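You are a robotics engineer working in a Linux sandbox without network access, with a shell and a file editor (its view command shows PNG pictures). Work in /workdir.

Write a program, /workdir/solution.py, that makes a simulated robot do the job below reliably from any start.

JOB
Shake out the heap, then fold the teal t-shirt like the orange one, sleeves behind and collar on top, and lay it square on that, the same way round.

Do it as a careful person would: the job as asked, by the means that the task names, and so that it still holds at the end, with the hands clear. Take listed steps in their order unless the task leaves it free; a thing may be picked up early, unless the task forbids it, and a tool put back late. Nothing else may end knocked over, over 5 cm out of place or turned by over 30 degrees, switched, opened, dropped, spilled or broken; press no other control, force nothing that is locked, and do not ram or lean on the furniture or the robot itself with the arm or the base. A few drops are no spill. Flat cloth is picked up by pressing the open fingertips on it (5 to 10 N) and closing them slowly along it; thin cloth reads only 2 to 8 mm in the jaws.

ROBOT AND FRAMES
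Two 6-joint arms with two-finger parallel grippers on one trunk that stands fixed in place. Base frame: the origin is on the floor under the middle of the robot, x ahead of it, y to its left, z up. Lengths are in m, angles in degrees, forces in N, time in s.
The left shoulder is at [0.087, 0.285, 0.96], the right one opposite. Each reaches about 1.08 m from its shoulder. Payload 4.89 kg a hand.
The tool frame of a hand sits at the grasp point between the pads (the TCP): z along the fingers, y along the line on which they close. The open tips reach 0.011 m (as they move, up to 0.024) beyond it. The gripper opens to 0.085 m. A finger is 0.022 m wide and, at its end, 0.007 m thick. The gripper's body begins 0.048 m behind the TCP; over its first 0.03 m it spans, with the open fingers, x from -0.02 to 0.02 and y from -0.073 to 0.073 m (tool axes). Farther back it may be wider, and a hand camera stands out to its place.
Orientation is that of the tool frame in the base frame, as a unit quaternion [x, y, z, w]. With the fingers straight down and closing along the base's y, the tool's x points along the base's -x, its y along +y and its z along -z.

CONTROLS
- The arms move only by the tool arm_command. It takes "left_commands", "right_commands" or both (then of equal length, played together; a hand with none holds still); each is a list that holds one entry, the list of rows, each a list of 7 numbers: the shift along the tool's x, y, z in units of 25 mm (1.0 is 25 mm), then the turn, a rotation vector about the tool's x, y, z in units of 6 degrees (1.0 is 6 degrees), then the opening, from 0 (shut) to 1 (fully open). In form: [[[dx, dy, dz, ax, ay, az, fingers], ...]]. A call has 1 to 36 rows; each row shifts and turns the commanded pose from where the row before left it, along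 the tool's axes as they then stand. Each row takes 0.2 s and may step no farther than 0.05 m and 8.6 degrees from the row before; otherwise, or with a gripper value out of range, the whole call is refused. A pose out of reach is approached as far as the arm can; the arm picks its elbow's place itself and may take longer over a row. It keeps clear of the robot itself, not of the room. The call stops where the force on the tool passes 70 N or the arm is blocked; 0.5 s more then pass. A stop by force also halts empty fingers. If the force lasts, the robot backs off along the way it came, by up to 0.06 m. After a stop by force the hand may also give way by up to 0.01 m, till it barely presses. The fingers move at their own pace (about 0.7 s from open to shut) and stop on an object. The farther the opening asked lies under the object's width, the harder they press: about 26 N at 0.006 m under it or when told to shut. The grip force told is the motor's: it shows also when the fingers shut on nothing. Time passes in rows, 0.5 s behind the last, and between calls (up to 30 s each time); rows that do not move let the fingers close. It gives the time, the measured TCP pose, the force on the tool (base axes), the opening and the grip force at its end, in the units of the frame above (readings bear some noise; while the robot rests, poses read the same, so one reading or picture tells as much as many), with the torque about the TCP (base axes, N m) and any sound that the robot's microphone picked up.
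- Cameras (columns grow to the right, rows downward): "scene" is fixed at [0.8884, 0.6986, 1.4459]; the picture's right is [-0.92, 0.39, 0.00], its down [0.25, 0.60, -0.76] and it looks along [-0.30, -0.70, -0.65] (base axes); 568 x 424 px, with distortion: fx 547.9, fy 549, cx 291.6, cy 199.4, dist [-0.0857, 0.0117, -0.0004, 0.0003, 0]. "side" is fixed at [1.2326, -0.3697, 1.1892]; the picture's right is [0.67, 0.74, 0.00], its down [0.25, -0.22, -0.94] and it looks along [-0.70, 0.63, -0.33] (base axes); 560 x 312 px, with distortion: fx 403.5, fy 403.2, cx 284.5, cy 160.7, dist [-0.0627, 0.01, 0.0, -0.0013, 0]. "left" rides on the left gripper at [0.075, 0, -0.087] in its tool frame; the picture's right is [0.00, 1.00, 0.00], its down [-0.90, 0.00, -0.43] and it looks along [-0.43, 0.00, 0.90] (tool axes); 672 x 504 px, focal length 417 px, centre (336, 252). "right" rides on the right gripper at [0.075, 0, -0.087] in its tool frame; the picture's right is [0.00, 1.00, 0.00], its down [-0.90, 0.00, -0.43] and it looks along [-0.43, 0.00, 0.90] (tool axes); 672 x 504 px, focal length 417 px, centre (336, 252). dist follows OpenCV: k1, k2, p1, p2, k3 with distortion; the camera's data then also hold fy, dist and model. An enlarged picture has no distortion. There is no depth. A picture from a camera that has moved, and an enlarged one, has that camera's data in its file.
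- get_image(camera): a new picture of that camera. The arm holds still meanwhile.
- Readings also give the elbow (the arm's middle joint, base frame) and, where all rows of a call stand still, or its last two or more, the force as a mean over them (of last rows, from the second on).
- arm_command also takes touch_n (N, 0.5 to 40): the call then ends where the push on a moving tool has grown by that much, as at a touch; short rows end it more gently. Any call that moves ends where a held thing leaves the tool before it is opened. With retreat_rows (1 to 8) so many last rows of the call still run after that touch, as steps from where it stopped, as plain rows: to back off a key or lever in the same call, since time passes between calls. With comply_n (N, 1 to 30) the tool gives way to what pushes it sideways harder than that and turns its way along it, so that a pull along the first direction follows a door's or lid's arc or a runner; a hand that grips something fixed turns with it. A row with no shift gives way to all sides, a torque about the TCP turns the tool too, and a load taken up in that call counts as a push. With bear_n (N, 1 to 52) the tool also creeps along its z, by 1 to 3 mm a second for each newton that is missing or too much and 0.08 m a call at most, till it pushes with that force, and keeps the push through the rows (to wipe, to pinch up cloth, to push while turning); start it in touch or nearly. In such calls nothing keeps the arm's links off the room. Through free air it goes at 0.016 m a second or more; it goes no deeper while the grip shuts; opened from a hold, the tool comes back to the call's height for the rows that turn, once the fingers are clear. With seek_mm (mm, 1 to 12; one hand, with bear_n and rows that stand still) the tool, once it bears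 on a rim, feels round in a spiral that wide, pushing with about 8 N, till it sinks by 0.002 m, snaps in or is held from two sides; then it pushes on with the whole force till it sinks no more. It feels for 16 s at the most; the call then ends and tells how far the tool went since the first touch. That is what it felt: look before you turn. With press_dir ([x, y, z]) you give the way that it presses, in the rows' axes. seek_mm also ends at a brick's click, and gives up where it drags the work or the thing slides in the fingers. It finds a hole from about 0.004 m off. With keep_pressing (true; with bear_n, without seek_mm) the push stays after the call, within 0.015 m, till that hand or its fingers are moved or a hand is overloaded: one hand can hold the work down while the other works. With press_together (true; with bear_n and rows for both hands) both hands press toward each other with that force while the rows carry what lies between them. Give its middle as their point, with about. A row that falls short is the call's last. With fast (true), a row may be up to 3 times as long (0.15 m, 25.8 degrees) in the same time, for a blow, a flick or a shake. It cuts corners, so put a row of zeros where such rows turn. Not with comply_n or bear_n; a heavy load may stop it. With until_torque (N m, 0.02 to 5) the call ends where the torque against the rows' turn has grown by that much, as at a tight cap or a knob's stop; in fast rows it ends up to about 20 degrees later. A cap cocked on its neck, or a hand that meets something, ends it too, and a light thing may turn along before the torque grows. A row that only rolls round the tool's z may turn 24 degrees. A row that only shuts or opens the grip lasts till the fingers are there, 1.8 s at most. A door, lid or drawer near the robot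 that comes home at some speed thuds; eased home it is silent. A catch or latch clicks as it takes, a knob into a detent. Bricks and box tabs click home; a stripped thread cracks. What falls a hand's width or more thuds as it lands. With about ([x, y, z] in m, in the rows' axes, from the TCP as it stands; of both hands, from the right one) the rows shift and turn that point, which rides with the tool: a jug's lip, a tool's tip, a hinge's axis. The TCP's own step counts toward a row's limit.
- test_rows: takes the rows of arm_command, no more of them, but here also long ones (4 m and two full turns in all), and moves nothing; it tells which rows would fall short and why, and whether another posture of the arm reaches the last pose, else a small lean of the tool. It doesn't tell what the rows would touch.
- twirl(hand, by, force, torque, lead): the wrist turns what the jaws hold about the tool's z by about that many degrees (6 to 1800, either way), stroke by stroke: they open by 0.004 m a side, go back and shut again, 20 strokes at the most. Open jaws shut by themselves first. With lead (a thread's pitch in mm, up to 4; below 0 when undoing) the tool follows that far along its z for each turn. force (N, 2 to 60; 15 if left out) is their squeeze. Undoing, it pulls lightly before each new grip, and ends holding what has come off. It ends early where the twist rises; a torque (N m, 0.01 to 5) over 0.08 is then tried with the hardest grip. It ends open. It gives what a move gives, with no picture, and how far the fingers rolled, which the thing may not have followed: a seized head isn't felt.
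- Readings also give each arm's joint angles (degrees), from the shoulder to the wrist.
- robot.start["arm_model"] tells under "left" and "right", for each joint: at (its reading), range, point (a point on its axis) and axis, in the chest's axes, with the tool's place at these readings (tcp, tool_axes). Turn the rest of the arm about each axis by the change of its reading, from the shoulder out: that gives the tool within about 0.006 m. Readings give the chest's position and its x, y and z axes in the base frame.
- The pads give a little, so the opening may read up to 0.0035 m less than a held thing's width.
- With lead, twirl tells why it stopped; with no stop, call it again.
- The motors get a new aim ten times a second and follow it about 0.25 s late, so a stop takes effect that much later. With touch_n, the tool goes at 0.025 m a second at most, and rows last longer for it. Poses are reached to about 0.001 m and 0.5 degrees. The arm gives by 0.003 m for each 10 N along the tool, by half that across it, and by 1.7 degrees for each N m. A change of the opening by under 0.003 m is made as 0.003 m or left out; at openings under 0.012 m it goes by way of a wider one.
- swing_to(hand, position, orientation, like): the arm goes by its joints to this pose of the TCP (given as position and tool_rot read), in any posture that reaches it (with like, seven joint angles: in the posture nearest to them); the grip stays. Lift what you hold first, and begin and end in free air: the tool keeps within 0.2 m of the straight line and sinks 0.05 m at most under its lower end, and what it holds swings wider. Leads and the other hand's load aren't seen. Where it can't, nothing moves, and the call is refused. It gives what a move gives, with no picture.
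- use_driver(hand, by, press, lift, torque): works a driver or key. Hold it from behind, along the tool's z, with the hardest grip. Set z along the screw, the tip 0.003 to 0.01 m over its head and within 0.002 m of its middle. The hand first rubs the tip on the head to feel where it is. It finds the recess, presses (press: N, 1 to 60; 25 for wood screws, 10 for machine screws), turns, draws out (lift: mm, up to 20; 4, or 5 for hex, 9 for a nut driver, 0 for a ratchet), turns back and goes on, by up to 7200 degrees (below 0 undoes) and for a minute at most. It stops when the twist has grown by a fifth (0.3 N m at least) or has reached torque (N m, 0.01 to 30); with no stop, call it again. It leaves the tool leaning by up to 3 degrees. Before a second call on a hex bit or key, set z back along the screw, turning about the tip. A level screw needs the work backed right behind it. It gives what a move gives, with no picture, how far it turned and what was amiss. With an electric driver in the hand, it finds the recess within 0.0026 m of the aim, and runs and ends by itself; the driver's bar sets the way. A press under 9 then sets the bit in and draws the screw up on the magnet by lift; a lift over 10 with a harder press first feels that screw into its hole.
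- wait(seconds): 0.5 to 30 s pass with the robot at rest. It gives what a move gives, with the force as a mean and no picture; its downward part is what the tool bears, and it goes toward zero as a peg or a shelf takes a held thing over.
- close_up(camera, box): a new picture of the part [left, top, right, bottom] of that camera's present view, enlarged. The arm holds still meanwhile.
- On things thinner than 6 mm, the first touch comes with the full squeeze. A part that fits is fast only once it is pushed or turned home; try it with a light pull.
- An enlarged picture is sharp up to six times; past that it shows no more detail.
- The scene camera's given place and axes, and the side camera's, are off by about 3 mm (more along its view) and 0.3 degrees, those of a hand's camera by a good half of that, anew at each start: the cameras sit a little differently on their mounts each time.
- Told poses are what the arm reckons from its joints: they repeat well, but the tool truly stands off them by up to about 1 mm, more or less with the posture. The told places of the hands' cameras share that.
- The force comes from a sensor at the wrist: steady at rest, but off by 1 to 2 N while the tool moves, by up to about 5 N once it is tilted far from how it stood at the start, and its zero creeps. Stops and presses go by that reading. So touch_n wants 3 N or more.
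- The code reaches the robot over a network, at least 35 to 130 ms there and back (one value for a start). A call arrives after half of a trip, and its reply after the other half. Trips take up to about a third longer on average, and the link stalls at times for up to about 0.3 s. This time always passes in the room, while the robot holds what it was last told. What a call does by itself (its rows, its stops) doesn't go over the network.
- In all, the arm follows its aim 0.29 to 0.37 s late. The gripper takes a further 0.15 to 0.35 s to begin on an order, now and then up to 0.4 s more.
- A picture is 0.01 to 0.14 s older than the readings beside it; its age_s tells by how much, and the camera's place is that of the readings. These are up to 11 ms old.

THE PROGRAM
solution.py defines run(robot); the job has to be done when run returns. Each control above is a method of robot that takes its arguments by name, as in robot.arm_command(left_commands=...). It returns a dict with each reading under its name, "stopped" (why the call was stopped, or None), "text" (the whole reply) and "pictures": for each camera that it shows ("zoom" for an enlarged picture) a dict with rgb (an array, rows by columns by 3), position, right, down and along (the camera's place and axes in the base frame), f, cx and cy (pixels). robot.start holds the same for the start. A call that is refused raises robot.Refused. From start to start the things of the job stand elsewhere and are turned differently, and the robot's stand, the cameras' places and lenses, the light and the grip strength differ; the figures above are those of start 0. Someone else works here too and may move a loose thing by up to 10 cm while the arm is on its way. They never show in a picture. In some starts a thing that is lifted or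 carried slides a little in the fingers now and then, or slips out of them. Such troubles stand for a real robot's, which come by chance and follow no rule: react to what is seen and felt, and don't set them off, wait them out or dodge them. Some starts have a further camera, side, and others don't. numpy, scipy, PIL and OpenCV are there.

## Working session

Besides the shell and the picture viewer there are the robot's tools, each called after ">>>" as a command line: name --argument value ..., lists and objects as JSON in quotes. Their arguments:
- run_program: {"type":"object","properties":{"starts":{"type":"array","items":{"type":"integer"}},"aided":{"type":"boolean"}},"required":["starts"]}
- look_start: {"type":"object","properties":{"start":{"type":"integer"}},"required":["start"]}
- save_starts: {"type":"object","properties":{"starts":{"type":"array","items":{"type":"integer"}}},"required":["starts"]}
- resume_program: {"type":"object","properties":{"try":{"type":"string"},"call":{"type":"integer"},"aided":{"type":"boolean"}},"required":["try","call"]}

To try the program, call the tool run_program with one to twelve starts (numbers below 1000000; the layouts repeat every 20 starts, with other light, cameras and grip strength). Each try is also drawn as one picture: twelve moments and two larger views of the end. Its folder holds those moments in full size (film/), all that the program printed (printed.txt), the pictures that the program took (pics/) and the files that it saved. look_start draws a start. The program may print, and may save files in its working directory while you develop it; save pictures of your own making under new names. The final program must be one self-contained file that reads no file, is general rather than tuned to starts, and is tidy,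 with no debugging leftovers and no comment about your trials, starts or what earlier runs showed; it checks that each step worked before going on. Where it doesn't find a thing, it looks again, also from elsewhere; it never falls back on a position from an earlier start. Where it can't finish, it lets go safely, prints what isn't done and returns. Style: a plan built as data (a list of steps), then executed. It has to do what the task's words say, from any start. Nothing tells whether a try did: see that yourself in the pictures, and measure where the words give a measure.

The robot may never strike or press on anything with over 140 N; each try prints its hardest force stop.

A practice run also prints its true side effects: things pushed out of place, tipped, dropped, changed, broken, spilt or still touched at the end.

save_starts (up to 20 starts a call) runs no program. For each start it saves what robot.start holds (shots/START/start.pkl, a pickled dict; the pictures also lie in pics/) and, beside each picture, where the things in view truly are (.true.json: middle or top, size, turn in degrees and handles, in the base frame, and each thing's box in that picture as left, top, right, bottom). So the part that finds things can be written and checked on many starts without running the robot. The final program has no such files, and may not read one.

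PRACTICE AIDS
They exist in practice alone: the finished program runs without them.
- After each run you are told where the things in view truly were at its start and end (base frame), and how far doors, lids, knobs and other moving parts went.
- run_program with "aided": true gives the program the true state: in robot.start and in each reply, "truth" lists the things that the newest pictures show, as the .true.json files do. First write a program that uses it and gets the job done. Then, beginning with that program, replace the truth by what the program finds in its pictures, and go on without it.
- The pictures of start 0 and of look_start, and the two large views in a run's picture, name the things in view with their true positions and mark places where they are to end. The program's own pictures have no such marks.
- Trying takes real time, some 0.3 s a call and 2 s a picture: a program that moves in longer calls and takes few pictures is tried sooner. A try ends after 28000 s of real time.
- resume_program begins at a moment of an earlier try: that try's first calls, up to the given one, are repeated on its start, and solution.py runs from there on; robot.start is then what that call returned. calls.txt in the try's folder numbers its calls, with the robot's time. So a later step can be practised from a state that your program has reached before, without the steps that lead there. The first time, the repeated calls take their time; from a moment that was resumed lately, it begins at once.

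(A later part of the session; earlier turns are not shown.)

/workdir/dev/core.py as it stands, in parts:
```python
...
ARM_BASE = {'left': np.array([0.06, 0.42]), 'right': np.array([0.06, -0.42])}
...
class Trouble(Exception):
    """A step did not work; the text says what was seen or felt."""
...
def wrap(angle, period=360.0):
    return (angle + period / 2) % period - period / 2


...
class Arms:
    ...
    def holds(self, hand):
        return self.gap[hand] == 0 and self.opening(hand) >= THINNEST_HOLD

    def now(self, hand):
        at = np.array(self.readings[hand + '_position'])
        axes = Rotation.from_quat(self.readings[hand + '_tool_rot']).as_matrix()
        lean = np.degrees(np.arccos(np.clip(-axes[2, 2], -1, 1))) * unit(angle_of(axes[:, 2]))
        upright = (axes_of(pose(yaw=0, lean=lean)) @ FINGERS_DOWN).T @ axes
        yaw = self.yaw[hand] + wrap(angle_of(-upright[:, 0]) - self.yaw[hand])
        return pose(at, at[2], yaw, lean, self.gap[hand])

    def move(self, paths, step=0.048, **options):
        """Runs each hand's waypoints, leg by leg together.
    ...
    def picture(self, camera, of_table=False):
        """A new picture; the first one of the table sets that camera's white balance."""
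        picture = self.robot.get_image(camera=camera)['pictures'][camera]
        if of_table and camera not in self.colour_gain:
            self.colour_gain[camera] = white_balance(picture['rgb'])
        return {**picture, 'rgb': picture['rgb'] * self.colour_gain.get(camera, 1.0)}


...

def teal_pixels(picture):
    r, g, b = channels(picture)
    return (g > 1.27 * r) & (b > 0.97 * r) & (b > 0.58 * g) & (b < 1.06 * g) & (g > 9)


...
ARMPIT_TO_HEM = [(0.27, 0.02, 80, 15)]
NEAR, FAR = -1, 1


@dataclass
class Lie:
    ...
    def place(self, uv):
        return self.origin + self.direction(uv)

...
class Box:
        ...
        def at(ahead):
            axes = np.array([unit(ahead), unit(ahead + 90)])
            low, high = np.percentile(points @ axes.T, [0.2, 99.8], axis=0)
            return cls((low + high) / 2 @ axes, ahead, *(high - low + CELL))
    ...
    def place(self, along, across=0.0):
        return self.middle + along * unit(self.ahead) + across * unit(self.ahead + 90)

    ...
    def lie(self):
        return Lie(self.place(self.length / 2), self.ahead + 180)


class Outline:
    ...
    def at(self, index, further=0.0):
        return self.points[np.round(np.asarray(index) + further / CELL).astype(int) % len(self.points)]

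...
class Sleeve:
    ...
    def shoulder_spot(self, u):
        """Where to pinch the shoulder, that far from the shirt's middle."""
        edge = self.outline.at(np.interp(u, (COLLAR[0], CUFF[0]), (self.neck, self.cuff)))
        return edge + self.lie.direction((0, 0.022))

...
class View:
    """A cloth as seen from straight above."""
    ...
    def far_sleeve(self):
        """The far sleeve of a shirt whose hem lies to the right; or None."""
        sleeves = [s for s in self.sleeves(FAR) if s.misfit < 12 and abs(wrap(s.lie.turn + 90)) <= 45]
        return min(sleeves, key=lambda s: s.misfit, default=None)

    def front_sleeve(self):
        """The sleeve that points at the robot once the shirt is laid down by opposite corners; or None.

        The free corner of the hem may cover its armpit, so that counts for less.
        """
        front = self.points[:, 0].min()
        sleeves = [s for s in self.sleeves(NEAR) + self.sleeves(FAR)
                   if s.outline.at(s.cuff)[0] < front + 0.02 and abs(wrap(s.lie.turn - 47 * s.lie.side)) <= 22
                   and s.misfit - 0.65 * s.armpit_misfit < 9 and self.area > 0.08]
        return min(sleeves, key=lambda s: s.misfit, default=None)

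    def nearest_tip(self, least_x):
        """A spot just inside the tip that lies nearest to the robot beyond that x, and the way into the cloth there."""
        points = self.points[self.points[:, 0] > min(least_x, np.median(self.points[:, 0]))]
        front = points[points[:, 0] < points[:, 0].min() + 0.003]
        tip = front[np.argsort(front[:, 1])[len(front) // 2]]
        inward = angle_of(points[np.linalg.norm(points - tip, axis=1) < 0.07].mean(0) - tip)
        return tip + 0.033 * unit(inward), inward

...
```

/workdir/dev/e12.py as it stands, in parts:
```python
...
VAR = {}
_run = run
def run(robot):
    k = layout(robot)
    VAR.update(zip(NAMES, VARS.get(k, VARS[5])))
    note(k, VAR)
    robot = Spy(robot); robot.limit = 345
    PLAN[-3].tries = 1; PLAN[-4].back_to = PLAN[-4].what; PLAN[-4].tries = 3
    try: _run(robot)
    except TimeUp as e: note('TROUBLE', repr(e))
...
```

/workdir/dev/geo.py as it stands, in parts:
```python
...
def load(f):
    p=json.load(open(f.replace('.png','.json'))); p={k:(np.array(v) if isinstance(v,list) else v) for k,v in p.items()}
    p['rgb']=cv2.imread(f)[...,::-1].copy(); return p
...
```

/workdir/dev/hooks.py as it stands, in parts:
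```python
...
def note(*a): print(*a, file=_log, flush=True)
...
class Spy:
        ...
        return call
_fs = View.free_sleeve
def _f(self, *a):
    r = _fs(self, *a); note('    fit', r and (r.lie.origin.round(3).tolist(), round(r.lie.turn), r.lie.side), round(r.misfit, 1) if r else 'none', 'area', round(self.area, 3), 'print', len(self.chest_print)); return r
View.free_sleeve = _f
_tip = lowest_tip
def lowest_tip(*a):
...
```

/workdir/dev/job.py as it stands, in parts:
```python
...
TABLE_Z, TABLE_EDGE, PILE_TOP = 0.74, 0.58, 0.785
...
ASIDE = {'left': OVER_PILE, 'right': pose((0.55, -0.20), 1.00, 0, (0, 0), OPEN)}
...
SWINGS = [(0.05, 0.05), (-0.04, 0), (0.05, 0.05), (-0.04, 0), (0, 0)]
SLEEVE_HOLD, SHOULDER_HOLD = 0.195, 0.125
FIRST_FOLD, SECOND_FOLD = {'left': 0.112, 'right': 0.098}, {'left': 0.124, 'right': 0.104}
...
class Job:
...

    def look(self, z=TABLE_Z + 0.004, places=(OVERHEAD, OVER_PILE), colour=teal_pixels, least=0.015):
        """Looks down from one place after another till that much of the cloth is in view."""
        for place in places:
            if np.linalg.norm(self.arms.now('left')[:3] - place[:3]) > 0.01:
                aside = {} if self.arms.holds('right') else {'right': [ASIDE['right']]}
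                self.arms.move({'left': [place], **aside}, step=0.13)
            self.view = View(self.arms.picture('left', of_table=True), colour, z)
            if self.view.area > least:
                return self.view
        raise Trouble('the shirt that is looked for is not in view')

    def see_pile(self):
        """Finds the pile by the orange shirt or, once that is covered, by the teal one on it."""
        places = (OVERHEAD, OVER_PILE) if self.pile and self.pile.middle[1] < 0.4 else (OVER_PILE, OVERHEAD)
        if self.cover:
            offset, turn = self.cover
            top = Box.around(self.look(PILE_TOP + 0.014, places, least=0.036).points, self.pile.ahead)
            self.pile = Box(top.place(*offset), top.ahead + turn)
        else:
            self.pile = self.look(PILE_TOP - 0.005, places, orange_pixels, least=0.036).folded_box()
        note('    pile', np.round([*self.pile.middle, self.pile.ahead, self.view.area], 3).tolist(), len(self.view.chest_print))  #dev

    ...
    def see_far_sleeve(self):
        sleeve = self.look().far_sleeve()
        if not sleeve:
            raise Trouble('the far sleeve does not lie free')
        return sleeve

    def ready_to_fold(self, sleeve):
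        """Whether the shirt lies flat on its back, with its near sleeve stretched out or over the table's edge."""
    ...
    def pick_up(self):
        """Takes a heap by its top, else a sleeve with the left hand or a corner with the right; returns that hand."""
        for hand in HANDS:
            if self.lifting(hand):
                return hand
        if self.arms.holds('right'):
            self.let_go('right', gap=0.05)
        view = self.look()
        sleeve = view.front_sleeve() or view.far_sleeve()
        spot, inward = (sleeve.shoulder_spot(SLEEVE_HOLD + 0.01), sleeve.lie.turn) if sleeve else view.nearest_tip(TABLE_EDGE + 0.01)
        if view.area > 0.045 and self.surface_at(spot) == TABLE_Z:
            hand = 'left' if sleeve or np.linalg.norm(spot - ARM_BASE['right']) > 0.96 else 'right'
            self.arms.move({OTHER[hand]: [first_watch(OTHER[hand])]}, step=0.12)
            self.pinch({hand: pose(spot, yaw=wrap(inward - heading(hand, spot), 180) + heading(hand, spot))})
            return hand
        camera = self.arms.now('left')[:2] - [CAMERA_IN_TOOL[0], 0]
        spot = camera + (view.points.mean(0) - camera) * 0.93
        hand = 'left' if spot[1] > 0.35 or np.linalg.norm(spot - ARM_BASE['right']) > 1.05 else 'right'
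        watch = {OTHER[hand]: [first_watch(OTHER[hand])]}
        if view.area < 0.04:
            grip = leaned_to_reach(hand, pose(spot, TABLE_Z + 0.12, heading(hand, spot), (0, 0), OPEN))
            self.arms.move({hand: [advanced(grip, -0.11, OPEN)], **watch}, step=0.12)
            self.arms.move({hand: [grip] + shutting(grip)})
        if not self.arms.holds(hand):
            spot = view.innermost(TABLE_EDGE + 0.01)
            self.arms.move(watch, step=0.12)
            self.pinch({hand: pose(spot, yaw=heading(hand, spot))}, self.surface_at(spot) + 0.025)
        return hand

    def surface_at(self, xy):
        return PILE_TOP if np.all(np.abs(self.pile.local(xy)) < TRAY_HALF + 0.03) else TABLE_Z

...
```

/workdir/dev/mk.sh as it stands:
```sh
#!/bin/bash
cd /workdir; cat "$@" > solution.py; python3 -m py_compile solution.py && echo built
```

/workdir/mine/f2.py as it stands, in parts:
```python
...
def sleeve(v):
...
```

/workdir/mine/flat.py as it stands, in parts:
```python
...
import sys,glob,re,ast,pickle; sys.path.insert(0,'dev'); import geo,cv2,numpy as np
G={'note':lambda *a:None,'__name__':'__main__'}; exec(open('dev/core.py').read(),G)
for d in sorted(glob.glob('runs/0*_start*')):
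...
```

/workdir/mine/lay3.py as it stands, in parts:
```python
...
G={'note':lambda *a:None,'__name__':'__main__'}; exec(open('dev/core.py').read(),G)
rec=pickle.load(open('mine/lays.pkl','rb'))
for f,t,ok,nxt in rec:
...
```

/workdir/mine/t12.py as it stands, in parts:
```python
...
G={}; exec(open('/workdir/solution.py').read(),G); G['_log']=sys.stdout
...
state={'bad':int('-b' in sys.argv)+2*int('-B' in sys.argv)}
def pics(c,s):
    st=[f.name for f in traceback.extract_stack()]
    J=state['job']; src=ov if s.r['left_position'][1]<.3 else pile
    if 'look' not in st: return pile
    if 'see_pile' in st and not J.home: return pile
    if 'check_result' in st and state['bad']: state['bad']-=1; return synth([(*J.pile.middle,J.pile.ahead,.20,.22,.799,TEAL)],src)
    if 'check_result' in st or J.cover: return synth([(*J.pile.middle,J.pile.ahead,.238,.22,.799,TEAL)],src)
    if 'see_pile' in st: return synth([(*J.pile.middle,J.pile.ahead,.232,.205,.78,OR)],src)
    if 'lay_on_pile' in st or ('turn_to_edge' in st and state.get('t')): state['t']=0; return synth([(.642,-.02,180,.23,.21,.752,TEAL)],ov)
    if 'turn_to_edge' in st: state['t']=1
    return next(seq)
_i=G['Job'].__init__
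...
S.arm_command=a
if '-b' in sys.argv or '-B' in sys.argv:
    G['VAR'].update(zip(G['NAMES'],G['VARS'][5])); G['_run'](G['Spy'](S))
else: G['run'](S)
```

```bash
cd /workdir && python3 - <<'E'
def sub(f,pairs):
    s=open(f).read()
    for a,b in pairs:
        assert s.count(a)==1,(a,s.count(a)); s=s.replace(a,b)
    open(f,'w').write(s)
sub('dev/job.py',[
("""            if np.linalg.norm(self.arms.now('left')[:3] - place[:3]) > 0.01:
                aside = {} if self.arms.holds('right') else {'right': [ASIDE['right']]}
                self.arms.move({'left': [place], **aside}, step=0.13)
""","""            goals = {'left': place} if self.arms.holds('right') else {'left': place, 'right': ASIDE['right']}
            if any(np.linalg.norm(self.arms.now(h)[:3] - p[:3]) > 0.01 for h, p in goals.items()):
                self.arms.move({h: [p] for h, p in goals.items()}, step=0.13)
"""),
])
sub('dev/hooks.py',[
("""_fs = View.free_sleeve
def _f(self, *a):
    r = _fs(self, *a); note('    fit', r and (r.lie.origin.round(3).tolist(), round(r.lie.turn), r.lie.side), round(r.misfit, 1) if r else 'none', 'area', round(self.area, 3), 'print', len(self.chest_print)); return r
View.free_sleeve = _f
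""","""def _logged(fs):
    def f(self):
        r = fs(self); note('    fit', r and (r.lie.origin.round(3).tolist(), round(r.lie.turn), r.lie.side), round(r.misfit, 1) if r else 'none', 'area', round(self.area, 3), 'print', len(self.chest_print)); return r
    return f
View.far_sleeve, View.front_sleeve = _logged(View.far_sleeve), _logged(View.front_sleeve)
"""),
])
s=open('dev/hooks.py').read(); s=s[:s.index('HOMES')]; open('dev/hooks.py','w').write(s)
open('dev/e13.py','w').write('''
_run = run
def run(robot):
    robot = Spy(robot); robot.limit = 480
    try: _run(robot)
    except TimeUp as e: note('TROUBLE', repr(e))
    except Exception: note(traceback.format_exc())
''')
s=open('mine/t12.py').read()
s=s[:s.index("if '-b' in sys.argv or")]+"G['_run'](G['Spy'](S))\n"
s=s.replace("    if 'see_pile' in st and not J.home: return pile\n","    if 'see_pile' in st and not J.home: return pile\n    if 'fold_first_side' in st: return state['last']\n")
s=s.replace("    return next(seq)","    state['last']=next(seq); return state['last']")
open('mine/t12.py','w').write(s)
E
dev/mk.sh dev/core.py dev/job.py dev/hooks.py dev/e13.py && python3 mine/t12.py 2 2>&1 | cut -c1-150 | tail -130; awk 'length>120' dev/core.py dev/job.py | grep -v '#dev' | wc -l
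```

```text
built
30 46.8/2 carry.both | L 860,315,1265 o3.0 F0,0,0 | R 860,-82,1222 o3.0 F0,0,0 
31 51.6/3 carry.both | L 543,315,783 o3.0 F0,0,0 | R 585,-82,776 o3.0 F0,0,0 
32 53.6/3 draw_out.let_go | L 517,315,862 o30.0 F0,0,0 | R 559,-82,855 o30.0 F0,0,0 
33 55.4/3 see_pile.look | L 655,560,1315 o85.0 F0,0,0 | R 550,-200,1000 o85.0 F0,0,0 
34 see_pile.look PIC left 
    pile [0.761, 0.633, 11.61, 0.044] 574
35 56.8/3 see_far_sleeve.look | L 655,160,1315 o85.0 F0,0,0 | R 550,-200,1000 o85.0 F0,0,0 
36 see_far_sleeve.look PIC left 
    fit ([0.753, 0.336], -99, 1) 0.3 area 0.141 print 0
    flat 1.3 [0.431 0.019 0.058]
37 59.4/3 pinch.come_down | L 939,215,767 o42.0 F0,0,0 | R 744,-98,767 o42.0 F0,0,0 
38 62.4/3 pinch_side.pinch | L 938,212,767 o3.0 F0,0,0 | R 744,-95,767 o3.0 F0,0,0 
39 64.8/3 carry.both | L 820,315,1265 o3.0 F0,0,0 | R 820,-40,1207 o3.0 F0,0,0 
40 67.6/3 shake_and_lay.lift_line | L 820,315,1265 o3.0 F0,0,0 | R 820,-90,1207 o3.0 F0,0,0 
    span 0.355 0.405
41 70.0/4 carry.both | L 860,315,1265 o3.0 F0,0,0 | R 860,-82,1207 o3.0 F0,0,0 
42 74.8/4 carry.both | L 528,315,786 o3.0 F0,0,0 | R 585,-82,776 o3.0 F0,0,0 
43 76.8/4 draw_out.let_go | L 502,315,865 o30.0 F0,0,0 | R 559,-82,855 o30.0 F0,0,0 
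   !! jump left 5 [0.655 0.16  1.315] [  1.  18. -41. -29.  -1.  17.]
44 78.6/4 see_far_sleeve.look | L 655,160,1315 o85.0 F0,0,0 | R 550,-200,1000 o85.0 F0,0,0 
45 see_far_sleeve.look PIC left 
    fit ([0.726, 0.352], -95, 1) 0.8 area 0.152 print 841
    flat 0.6 [0.474 0.014 0.016]
46 see_far_sleeve.look PIC left 
    fit ([0.726, 0.352], -95, 1) 0.8 area 0.152 print 841
    flat 0.6 [0.474 0.014 0.016]
47 81.2/4 pinch.come_down | L 834,295,767 o42.0 F0,0,0 | R 787,-105,767 o42.0 F0,0,0 
48 84.2/5 pinch_side.pinch | L 834,292,767 o3.0 F0,0,0 | R 787,-102,767 o3.0 F0,0,0 
49 86.2/5 carry.both | L 820,343,1182 o3.0 F0,0,0 | R 820,-59,1168 o3.0 F0,0,0 
50 89.0/5 fold_first_side.lift_line | L 820,343,1182 o3.0 F0,0,0 | R 820,-112,1168 o3.0 F0,0,0 
    span 0.401 0.455
51 93.4/5 carry.both | L 606,343,778 o3.0 F0,0,0 | R 620,-104,776 o3.0 F0,0,0 
52 95.4/5 draw_out.let_go | L 581,343,857 o30.0 F0,0,0 | R 594,-104,855 o30.0 F0,0,0 
53 97.2/5 see_far_sleeve.look | L 655,160,1315 o85.0 F0,0,0 | R 550,-200,1000 o85.0 F0,0,0 
54 see_far_sleeve.look PIC left 
    fit ([0.712, 0.372], -91, 1) 1.8 area 0.135 print 0
    flat 0.1 [0.479 0.004 0.007]
    folds [0.106 0.107 0.098] Lie(origin=array([0.71210905, 0.37165245]), turn=np.float64(-90.23547520428076), side=1)
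55 100.0/6 pinch.come_down | L 946,243,768 o34.0 F0,0,0 | R 863,-91,768 o34.0 F0,0,0 
56 103.0/6 fold_second_side.pinch | L 944,241,768 o3.0 F0,0,0 | R 863,-88,768 o3.0 F0,0,0 
57 106.6/6 carry.both | L 718,245,791 o3.0 F0,0,0 | R 765,-91,789 o3.0 F0,0,0 
58 108.6/6 fold_over.let_go | L 687,245,865 o30.0 F0,0,0 | R 735,-91,863 o30.0 F0,0,0 
59 110.8/6 see_folded.look | L 655,160,1315 o85.0 F0,0,0 | R 550,-200,1000 o85.0 F0,0,0 
60 see_folded.look PIC left 
    box [0.708, 0.131, 89.0, 0.47, 0.197, 0.959]
   !! arms near 4 0.038 (5, 3) [ 0.78 -0.08  0.85] [ 0.64 -0.09  0.85]
   !! arms near 5 0.038 (5, 3) [ 0.78 -0.08  0.85] [ 0.64 -0.09  0.85]
   !! arms near 6 0.038 (5, 3) [ 0.78 -0.08  0.83] [ 0.64 -0.09  0.83]
   !! arms near 7 0.038 (5, 3) [ 0.78 -0.08  0.81] [ 0.64 -0.09  0.81]
   !! arms near 8 0.038 (5, 3) [ 0.78 -0.08  0.79] [ 0.64 -0.09  0.79]
   !! arms near 9 0.038 (5, 3) [ 0.78 -0.08  0.77] [ 0.64 -0.09  0.77]
61 113.4/6 pinch.come_down | L 778,-82,771 o34.0 F0,0,0 | R 642,-88,774 o34.0 F0,0,0 
   !! arms near 0 0.038 (5, 3) [ 0.78 -0.08  0.77] [ 0.64 -0.09  0.77]
   !! arms near 1 0.038 (5, 3) [ 0.78 -0.08  0.77] [ 0.64 -0.09  0.77]
   !! arms near 2 0.038 (5, 3) [ 0.78 -0.08  0.77] [ 0.64 -0.09  0.77]
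   !! arms near 3 0.038 (5, 3) [ 0.78 -0.08  0.77] [ 0.64 -0.09  0.77]
   !! arms near 4 0.038 (5, 3) [ 0.78 -0.08  0.77] [ 0.64 -0.09  0.77]
   !! arms near 5 0.038 (5, 3) [ 0.78 -0.08  0.77] [ 0.64 -0.09  0.77]
   !! arms near 6 0.038 (5, 3) [ 0.78 -0.08  0.77] [ 0.64 -0.09  0.77]
   !! arms near 7 0.038 (5, 3) [ 0.78 -0.08  0.77] [ 0.64 -0.09  0.77]
   !! arms near 8 0.038 (5, 3) [ 0.78 -0.08  0.77] [ 0.64 -0.09  0.77]
   !! arms near 9 0.038 (5, 3) [ 0.78 -0.08  0.77] [ 0.64 -0.09  0.77]
   !! arms near 10 0.038 (5, 3) [ 0.78 -0.08  0.77] [ 0.64 -0.09  0.77]
   !! arms near 11 0.038 (5, 3) [ 0.78 -0.08  0.77] [ 0.64 -0.09  0.77]
62 116.4/6 fold_hem_up.pinch | L 781,-82,771 o3.0 F0,0,0 | R 645,-88,774 o3.0 F0,0,0 
   !! arms near 0 0.039 (5, 3) [ 0.78 -0.07  0.8 ] [ 0.64 -0.08  0.8 ]
   !! arms near 1 0.039 (5, 3) [ 0.78 -0.07  0.82] [ 0.64 -0.07  0.82]
   !! arms near 2 0.039 (5, 3) [ 0.78 -0.05  0.85] [ 0.64 -0.05  0.85]
   !! arms near 3 0.04 (5, 3) [ 0.78 -0.03  0.87] [ 0.64 -0.03  0.87]
   !! arms near 4 0.04 (5, 3) [0.78 0.   0.88] [ 0.64 -0.    0.88]
   !! arms near 5 0.04 (5, 3) [0.78 0.03 0.9 ] [0.64 0.03 0.9 ]
   !! arms near 6 0.041 (5, 3) [0.78 0.07 0.9 ] [0.64 0.07 0.9 ]
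   !! arms near 7 0.041 (5, 3) [0.78 0.11 0.91] [0.64 0.11 0.91]
   !! arms near 8 0.041 (5, 3) [0.78 0.14 0.91] [0.64 0.14 0.9 ]
   !! arms near 9 0.042 (5, 3) [0.78 0.18 0.9 ] [0.64 0.18 0.9 ]
   !! arms near 10 0.042 (5, 3) [0.78 0.21 0.89] [0.64 0.21 0.89]
   !! arms near 11 0.043 (5, 3) [0.78 0.24 0.88] [0.64 0.24 0.87]
   !! arms near 12 0.043 (5, 3) [0.78 0.26 0.86] [0.64 0.26 0.85]
   !! arms near 13 0.044 (5, 3) [0.78 0.28 0.84] [0.64 0.28 0.83]
   !! arms near 14 0.045 (5, 3) [0.78 0.29 0.81] [0.64 0.29 0.81]
63 120.2/7 carry.both | L 780,297,788 o3.0 F0,0,0 | R 644,299,783 o3.0 F0,0,0 
64 122.2/7 fold_over.let_go | L 780,317,871 o30.0 F0,0,0 | R 621,299,864 o30.0 F0,0,0 
65 123.8/7 see_folded.look | L 655,160,1315 o85.0 F0,0,0 | R 550,-200,1000 o85.0 F0,0,0 
66 see_folded.look PIC left 
    box [0.707, 0.245, 91.5, 0.229, 0.199, 0.948]
67 127.0/7 turn_to_edge.come_down | L 774,247,767 o78.0 F0,0,0 | R 642,200,769 o78.0 F0,0,0 
68 134.2/7 run.turn_to_edge | L 623,47,767 o78.0 F0,0,0 | R 666,-87,769 o78.0 F0,0,0 
69 135.4/8 run.turn_to_edge | L 623,47,860 o85.0 F0,0,0 | R 666,-87,860 o85.0 F0,0,0 
70 136.2/8 run.turn_to_edge | L 623,47,890 o85.0 F0,0,0 | R 666,-87,890 o85.0 F0,0,0 
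71 138.2/8 see_folded.look | L 655,160,1315 o85.0 F0,0,0 | R 550,-200,1000 o85.0 F0,0,0 
72 see_folded.look PIC left 
    box [0.643, -0.019, 180.0, 0.232, 0.212, 0.995]
73 139.6/8 see_pile.look | L 655,560,1315 o85.0 F0,0,0 | R 550,-200,1000 o85.0 F0,0,0 
74 see_pile.look PIC left 
    pile [0.761, 0.633, 11.61, 0.044] 574
75 141.0/8 fetch_pile.push_tray | L 758,802,914 o85.0 F0,0,0 | R 550,-200,1000 o85.0 F0,0,0 
76 142.8/8 push_tray.come_down | L 758,802,754 o85.0 F0,0,0 | R 550,-200,1000 o85.0 F0,0,0 
77 149.0/8 fetch_pile.push_tray | L 771,401,894 o85.0 F0,0,0 | R 550,-200,1000 o85.0 F0,0,0 
78 150.6/8 see_pile.look | L 655,160,1315 o85.0 F0,0,0 | R 550,-200,1000 o85.0 F0,0,0 
79 see_pile.look PIC left 
    pile [0.741, 0.236, -0.074, 0.05] 934
80 see_pile.look PIC left 
    pile [0.742, 0.236, -0.174, 0.05] 947
81 see_folded.look PIC left 
    box [0.643, -0.019, 180.0, 0.232, 0.212, 0.995]
    hang 0.172 0.08
82 153.6/9 lay_on_pile.take_overhang | L 499,63,724 o85.0 F0,0,0 | R 499,-101,724 o85.0 F0,0,0 
83 lay_on_pile.take_overhang PIC left 
84 lay_on_pile.take_overhang PIC right 
85 156.0/9 take_overhang.both | L 562,65,782 o50.0 F0,0,0 | R 562,-103,782 o50.0 F0,0,0 
86 158.2/9 lay_on_pile.take_overhang | L 566,66,781 o3.0 F0,0,0 | R 566,-104,781 o3.0 F0,0,0 
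87 lay_on_pile.take_overhang PIC left 
88 lay_on_pile.take_overhang PIC right 
89 161.0/9 carry.both | L 656,69,1021 o3.0 F0,0,0 | R 656,-107,1021 o3.0 F0,0,0 
90 run.lay_on_pile PIC scene 
91 163.8/9 carry.both | L 622,324,1013 o3.0 F0,0,0 | R 634,149,1013 o3.0 F0,0,0 
92 167.2/9 carry.both | L 791,324,830 o3.0 F0,0,0 | R 803,147,830 o3.0 F0,0,0 
93 run.lay_on_pile PIC scene 
94 169.2/10 lay_on_pile.let_go | L 856,324,880 o40.0 F0,0,0 | R 868,147,880 o40.0 F0,0,0 
95 171.0/10 check_result.look | L 655,160,1315 o85.0 F0,0,0 | R 550,-200,1000 o85.0 F0,0,0 
96 check_result.look PIC left 
    result [0.001, 0.0, 0.0, 0.24, 0.222, 0.984, 930.0, 0.121] [[0.118, 0.11], [0.12, 0.11]]
97 172.6/10 return_pile.push_tray | L 735,70,914 o85.0 F0,0,0 | R 550,-200,1000 o85.0 F0,0,0 
98 174.4/10 push_tray.come_down | L 735,70,754 o85.0 F0,0,0 | R 550,-200,1000 o85.0 F0,0,0 
99 180.6/10 return_pile.push_tray | L 788,469,894 o85.0 F0,0,0 | R 550,-200,1000 o85.0 F0,0,0 
100 182.2/10 see_pile.look | L 655,560,1315 o85.0 F0,0,0 | R 550,-200,1000 o85.0 F0,0,0 
101 see_pile.look PIC left 
    pile [0.761, 0.634, 11.61, 0.053] 948
102 183.0/10 run.clear_hands | L 655,560,1315 o85.0 F0,0,0 | R 550,-200,1000 o85.0 F0,0,0 
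Done: the teal shirt lies folded on the orange one.
22
```

```bash
cd /workdir && cat > mine/lay4.py <<'E'
import sys,pickle; sys.path.insert(0,'dev'); import geo,cv2,numpy as np
G={'note':lambda *a:None,'__name__':'__main__'}; exec(open('dev/core.py').read(),G)
rec=pickle.load(open('mine/lays.pkl','rb'))
for f,t,ok,nxt in rec:
    p=geo.load(f); p['rgb']=p['rgb']*G['white_balance'](p['rgb']); v=G['View'](p,G['teal_pixels'],.744)
    c=np.array(t[0])[:,:2]
    li=np.argmin(np.linalg.norm(c-[.88,.38],axis=1)); ri=np.argmin(np.linalg.norm(c-[.88,-.09],axis=1))
    s=v.front_sleeve(); fs=v.far_sleeve()
    if ok and s and s.lie.side==-1: continue
    tip=v.nearest_tip(.59)[0]; dd=np.linalg.norm(c-tip,axis=1)
    print(f[5:].split('/')[0].replace('_start',' '),f.split('/')[-1][1:4],'ok ' if ok else 'BAD','L%s R%s'%('hhcc'[li],'hhcc'[ri]),'a%.3f'%v.area, s and (s.lie.side,round(s.lie.turn),s.shoulder_spot(.205).round(2)), fs and ('FAR',round(fs.misfit),round(fs.lie.turn)), 'tip','hhcc'[dd.argmin()],np.sort(dd)[:2].round(2))
E
python3 mine/lay4.py
```

```text
013 0 033 ok  Lc Rh a0.057 None None tip c [0.03 0.08]
013 12 033 BAD Lc Rh a0.072 None None tip c [0.03 0.06]
013 16 033 ok  Lc Rh a0.069 None None tip c [0.03 0.07]
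013 4 033 ok  Lc Rh a0.055 None None tip c [0.03 0.15]
014 17 033 BAD Lc Rh a0.041 None None tip c [0.03 0.1 ]
014 17 066 BAD Lc Rh a0.063 None None tip h [0.04 0.12]
014 17 083 BAD Lh Rc a0.083 None None tip h [0.03 0.07]
014 17 116 BAD Lh Rc a0.067 None None tip c [0.03 0.05]
014 18 033 BAD Lc Rh a0.060 None None tip c [0.03 0.08]
014 18 066 BAD Lc Rh a0.040 None None tip c [0.08 0.14]
014 4 025 BAD Lc Rh a0.092 (-1, -67, array([0.68, 0.2 ])) None tip c [0.03 0.13]
014 6 033 BAD Lc Rh a0.058 None None tip c [0.03 0.2 ]
014 8 033 BAD Lc Rh a0.073 None None tip c [0.03 0.17]
018 10 025 BAD Lc Rh a0.067 None None tip h [0.04 0.1 ]
018 10 042 BAD Lh Rc a0.116 (1, 36, array([0.61, 0.22])) None tip c [0.06 0.17]
018 10 067 BAD Lc Rh a0.046 None None tip c [0.04 0.11]
018 10 092 BAD Lc Rh a0.094 None None tip c [0.04 0.04]
018 10 125 BAD Lh Rc a0.106 (1, 38, array([0.63, 0.21])) None tip c [0.07 0.09]
018 15 070 BAD Lc Rh a0.096 (-1, -54, array([0.67, 0.17])) None tip c [0.03 0.09]
018 8 033 BAD Lc Rh a0.075 None None tip c [0.03 0.19]
018 8 058 BAD Lc Rh a0.099 None None tip c [0.04 0.09]
023 25 040 ok  Lc Rh a0.084 (1, 45, array([0.68, 0.04])) None tip h [0.03 0.2 ]
023 29 025 BAD Lc Rh a0.053 None None tip h [0.04 0.17]
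023 29 042 BAD Lh Rc a0.112 (1, 36, array([0.63, 0.23])) None tip c [0.05 0.07]
023 29 067 BAD Lh Rc a0.077 None None tip c [0.05 0.1 ]
023 29 084 BAD Lc Rh a0.065 None None tip h [0.04 0.24]
023 29 101 BAD Lh Rc a0.098 (1, 49, array([0.65, 0.18])) None tip c [0.04 0.1 ]
023 29 118 BAD Lc Rc a0.124 None None tip h [0.05 0.25]
023 29 135 ok  Lh Rc a0.108 (1, 40, array([0.63, 0.22])) None tip c [0.04 0.08]
023 29 168 BAD Lc Rh a0.079 None None tip h [0.04 0.09]
023 30 082 BAD Lc Rh a0.067 None None tip c [0.03 0.14]
023 33 025 BAD Lc Rh a0.096 (-1, -49, array([0.68, 0.11])) None tip h [0.01 0.04]
023 33 050 BAD Lh Rc a0.094 (1, 61, array([0.67, 0.12])) None tip c [0.03 0.04]
023 33 067 BAD Lc Rh a0.053 None None tip h [0.04 0.12]
023 33 084 BAD Lh Rc a0.084 (1, 60, array([0.69, 0.11])) None tip c [0.04 0.17]
023 33 101 BAD Lc Rh a0.073 None None tip c [0.04 0.1 ]
023 33 126 BAD Lh Rc a0.097 (1, 38, array([0.66, 0.22])) None tip c [0.05 0.05]
023 33 150 BAD Lc Rc a0.069 None None tip h [0.04 0.23]
023 33 167 ok  Lh Rc a0.110 (1, 41, array([0.63, 0.22])) None tip c [0.04 0.08]
```

```bash
cd /workdir && python3 - <<'E'
def sub(f,pairs):
    s=open(f).read()
    for a,b in pairs:
        assert s.count(a)==1,(a,s.count(a)); s=s.replace(a,b)
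    open(f,'w').write(s)
s=open('dev/core.py').read()
a=s.index("    def front_sleeve(self):"); b=s.index("    def nearest_tip")
s=s[:a]+'''    def front_sleeve(self):
        """The sleeve whose cuff is the corner nearest to the robot; or None.

        A bunched shirt may hide its collar, and a well spread one its armpit, under a corner of the hem.
        """
        front = self.points[:, 0].min()
        sleeves = [s for s in self.sleeves(NEAR) + self.sleeves(FAR) if s.outline.at(s.cuff)[0] < front + 0.02
                   and (s.armpit_misfit < 4 or (self.area > WELL_SPREAD and s.misfit - 0.65 * s.armpit_misfit < 9))]
        return min(sleeves, key=lambda s: s.misfit, default=None)

'''+s[b:]
s=s.replace("NEAR, FAR = -1, 1\n","NEAR, FAR = -1, 1\nHEAPED, FOLDED, WELL_SPREAD = 0.015, 0.036, 0.08    # the least area that a shirt then covers\n")
open('dev/core.py','w').write(s)
sub('dev/job.py',[
('''        if not sleeve:
            raise Trouble('no sleeve lies free')
        if sleeve.lie.side != NEAR:
            raise Trouble('the right hand has a cuff instead of the hem')
''','''        if not sleeve or self.view.area < WELL_SPREAD:
            raise Trouble('no sleeve lies free')
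        if sleeve.lie.side != NEAR or not -70 < sleeve.lie.turn < -25:
            raise Trouble('the free sleeve does not lie on the side that the right hand holds')
'''),
("least=0.015","least=HEAPED"),("places, least=0.036)","places, least=FOLDED)"),("orange_pixels, least=0.036","orange_pixels, least=FOLDED"),
])
E
python3 mine/lay4.py
```

```text
013 12 033 BAD Lc Rh a0.072 None None tip c [0.03 0.06]
013 16 033 ok  Lc Rh a0.069 None None tip c [0.03 0.07]
014 17 033 BAD Lc Rh a0.041 None None tip c [0.03 0.1 ]
014 17 066 BAD Lc Rh a0.063 None None tip h [0.04 0.12]
014 17 083 BAD Lh Rc a0.083 None None tip h [0.03 0.07]
014 17 116 BAD Lh Rc a0.067 None None tip c [0.03 0.05]
014 18 033 BAD Lc Rh a0.060 (-1, -26, array([0.81, 0.03])) None tip c [0.03 0.08]
014 18 066 BAD Lc Rh a0.040 None None tip c [0.08 0.14]
014 4 025 BAD Lc Rh a0.092 (-1, -67, array([0.68, 0.2 ])) None tip c [0.03 0.13]
014 6 033 BAD Lc Rh a0.058 (-1, -80, array([0.77, 0.26])) None tip c [0.03 0.2 ]
014 8 033 BAD Lc Rh a0.073 (-1, -66, array([0.71, 0.2 ])) None tip c [0.03 0.17]
018 10 025 BAD Lc Rh a0.067 None None tip h [0.04 0.1 ]
018 10 042 BAD Lh Rc a0.116 (1, 36, array([0.61, 0.22])) None tip c [0.06 0.17]
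018 10 067 BAD Lc Rh a0.046 None None tip c [0.04 0.11]
018 10 092 BAD Lc Rh a0.094 None None tip c [0.04 0.04]
018 10 125 BAD Lh Rc a0.106 (1, 38, array([0.63, 0.21])) None tip c [0.07 0.09]
018 15 070 BAD Lc Rh a0.096 (-1, -54, array([0.67, 0.17])) None tip c [0.03 0.09]
018 8 033 BAD Lc Rh a0.075 (-1, -57, array([0.76, 0.24])) None tip c [0.03 0.19]
018 8 058 BAD Lc Rh a0.099 None None tip c [0.04 0.09]
023 25 040 ok  Lc Rh a0.084 (1, 45, array([0.68, 0.04])) None tip h [0.03 0.2 ]
023 29 025 BAD Lc Rh a0.053 None None tip h [0.04 0.17]
023 29 042 BAD Lh Rc a0.112 (1, 36, array([0.63, 0.23])) None tip c [0.05 0.07]
023 29 067 BAD Lh Rc a0.077 (1, 39, array([0.7 , 0.22])) None tip c [0.05 0.1 ]
023 29 084 BAD Lc Rh a0.065 None None tip h [0.04 0.24]
023 29 101 BAD Lh Rc a0.098 (1, 49, array([0.65, 0.18])) None tip c [0.04 0.1 ]
023 29 118 BAD Lc Rc a0.124 (-1, -107, array([0.65, 0.32])) None tip h [0.05 0.25]
023 29 135 ok  Lh Rc a0.108 (1, 40, array([0.63, 0.22])) None tip c [0.04 0.08]
023 29 168 BAD Lc Rh a0.079 None None tip h [0.04 0.09]
023 30 082 BAD Lc Rh a0.067 None None tip c [0.03 0.14]
023 33 025 BAD Lc Rh a0.096 (-1, -49, array([0.68, 0.11])) None tip h [0.01 0.04]
023 33 050 BAD Lh Rc a0.094 (1, 61, array([0.67, 0.12])) None tip c [0.03 0.04]
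023 33 067 BAD Lc Rh a0.053 None None tip h [0.04 0.12]
023 33 084 BAD Lh Rc a0.084 (1, 60, array([0.69, 0.11])) None tip c [0.04 0.17]
023 33 101 BAD Lc Rh a0.073 None None tip c [0.04 0.1 ]
023 33 126 BAD Lh Rc a0.097 (1, 38, array([0.66, 0.22])) None tip c [0.05 0.05]
023 33 150 BAD Lc Rc a0.069 None None tip h [0.04 0.23]
023 33 167 ok  Lh Rc a0.110 (1, 41, array([0.63, 0.22])) None tip c [0.04 0.08]
```

```bash
cd /workdir && python3 - <<'E'
def sub(f,pairs):
    s=open(f).read()
    for a,b in pairs:
        assert s.count(a)==1,(a,s.count(a)); s=s.replace(a,b)
    open(f,'w').write(s)
sub('dev/core.py',[("""        sleeves = [s for s in self.sleeves(NEAR) + self.sleeves(FAR) if s.outline.at(s.cuff)[0] < front + 0.02
""","""        sleeves = [s for s in self.sleeves(NEAR) + self.sleeves(FAR)
                   if s.outline.at(s.cuff)[0] < front + 0.02 and abs(wrap(s.lie.turn)) < 90
""")])
sub('dev/job.py',[("""        spot, inward = (sleeve.shoulder_spot(SLEEVE_HOLD + 0.01), sleeve.lie.turn) if sleeve else view.nearest_tip(TABLE_EDGE + 0.01)
        if view.area > 0.045 and self.surface_at(spot) == TABLE_Z:
            hand = 'left' if sleeve or np.linalg.norm(spot - ARM_BASE['right']) > 0.96 else 'right'
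""","""        if sleeve and sleeve.shoulder_spot(PICK_UP_HOLD)[0] > TABLE_EDGE + 0.015:
            hand, spot, inward = 'left', sleeve.shoulder_spot(PICK_UP_HOLD), sleeve.lie.turn
        else:
            spot, inward = view.nearest_tip(TABLE_EDGE + 0.01)
            hand = 'right' if np.linalg.norm(spot - ARM_BASE['right']) < 0.96 else 'left'
        if view.area > 0.045 and self.surface_at(spot) == TABLE_Z:
"""),
("SLEEVE_HOLD, SHOULDER_HOLD = 0.195, 0.125","PICK_UP_HOLD, SLEEVE_HOLD, SHOULDER_HOLD = 0.21, 0.195, 0.125")])
E
dev/mk.sh dev/core.py dev/job.py dev/hooks.py dev/e13.py && for o in "" -h -b; do python3 mine/t12.py 2 $o 2>&1 | grep -vE "arms near|^[0-9]+ |^    " | cut -c1-150 | tail; done
```

```text
built
   !! jump left 5 [0.655 0.16  1.315] [  1.  18. -41. -29.  -1.  17.]
Done: the teal shirt lies folded on the orange one.
TROUBLE Trouble('no sleeve lies free')
Could not shake the shirt out: no sleeve lies free
TROUBLE Trouble('no sleeve lies free')
Could not shake the shirt out: no sleeve lies free
TROUBLE Trouble('no sleeve lies free')
Could not shake the shirt out: no sleeve lies free
TROUBLE Trouble('no sleeve lies free')
Could not shake the shirt out: no sleeve lies free
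TROUBLE Trouble('no sleeve lies free')
Not done: shake the shirt out; see where the pile is now; spread it flat; fold one side behind; fold the other side behind; fold the hem up behind; tu
   !! jump left 5 [0.655 0.16  1.315] [  1.  18. -41. -29.  -1.  17.]
Could not see that it lies neat and square: it is not of the size of the pile
TROUBLE Trouble('it is not of the size of the pile')
   !! jump left 5 [0.655 0.16  1.315] [  1.  18. -41. -29.  -1.  17.]
Done: the teal shirt lies folded on the orange one.
```

```bash
cd /workdir && python3 mine/t12.py 2 -h 2>&1 | grep -vE "arms near|^[0-9]+ " | cut -c1-150 | head -30; python3 mine/t12.py 19 -h 2>&1 | grep -vE "arms near|^[0-9]+ " | cut -c1-150 | head -30
```

```text
    pile [0.761, 0.633, 11.61, 0.044] 574
    fit None none area 0.029 print 2
    fit None none area 0.029 print 2
    length 0.28
    length 0.48
    fit ([0.717, 0.306], -43, -1) 1.3 area 0.101 print 0
    span 0.306 0.405
    pile [0.761, 0.633, 11.61, 0.044] 574
    fit ([0.759, 0.341], -97, 1) -0.9 area 0.132 print 0
    flat 9.0 [0.348 0.029 0.057]
    span 0.379 0.443
    fit ([0.728, 0.397], -90, 1) 3.4 area 0.148 print 654
    flat 0.5 [0.473 0.002 0.002]
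    flat 0.5 [0.473 0.002 0.002]
    span 0.355 0.405
   !! jump left 5 [0.655 0.16  1.315] [  1.  18. -41. -29.  -1.  17.]
    fit ([0.712, 0.372], -91, 1) 1.8 area 0.135 print 0
    flat 0.1 [0.479 0.004 0.007]
    span 0.355 0.405
   !! jump left 5 [0.655 0.16  1.315] [  1.  18. -41. -29.  -1.  17.]
    fit None none area 0.09 print 0
Could not spread it flat: the far sleeve does not lie free
TROUBLE Trouble('the far sleeve does not lie free')
    fit None none area 0.045 print 0
    fit None none area 0.045 print 0
    length 0.28
    length 0.48
    fit None none area 0.029 print 2
Could not shake the shirt out: no sleeve lies free
TROUBLE Trouble('no sleeve lies free')
    pile [0.8, 0.531, 28.334, 0.043] 685
    fit None none area 0.029 print 2
    fit None none area 0.029 print 2
    length 0.28
    length 0.48
    fit ([0.717, 0.306], -43, -1) 1.1 area 0.101 print 0
    span 0.307 0.405
    pile [0.8, 0.531, 28.334, 0.043] 685
    fit ([0.758, 0.341], -97, 1) -0.6 area 0.133 print 0
    flat 9.0 [0.349 0.029 0.056]
    span 0.38 0.444
    fit ([0.728, 0.397], -90, 1) 3.9 area 0.149 print 654
    flat 0.4 [0.473 0.002 0.002]
    flat 0.4 [0.473 0.002 0.002]
    span 0.355 0.405
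   !! jump left 5 [0.655 0.16  1.315] [  1.  18. -41. -29.  -1.  17.]
    fit ([0.713, 0.372], -91, 1) 1.2 area 0.136 print 0
    flat 0.1 [0.479 0.003 0.007]
    span 0.355 0.405
   !! jump left 5 [0.655 0.16  1.315] [  1.  18. -41. -29.  -1.  17.]
    fit None none area 0.09 print 0
Could not spread it flat: the far sleeve does not lie free
TROUBLE Trouble('the far sleeve does not lie free')
    fit None none area 0.045 print 0
    fit None none area 0.045 print 0
    length 0.28
    length 0.48
    fit None none area 0.029 print 2
Could not shake the shirt out: no sleeve lies free
TROUBLE Trouble('no sleeve lies free')
```

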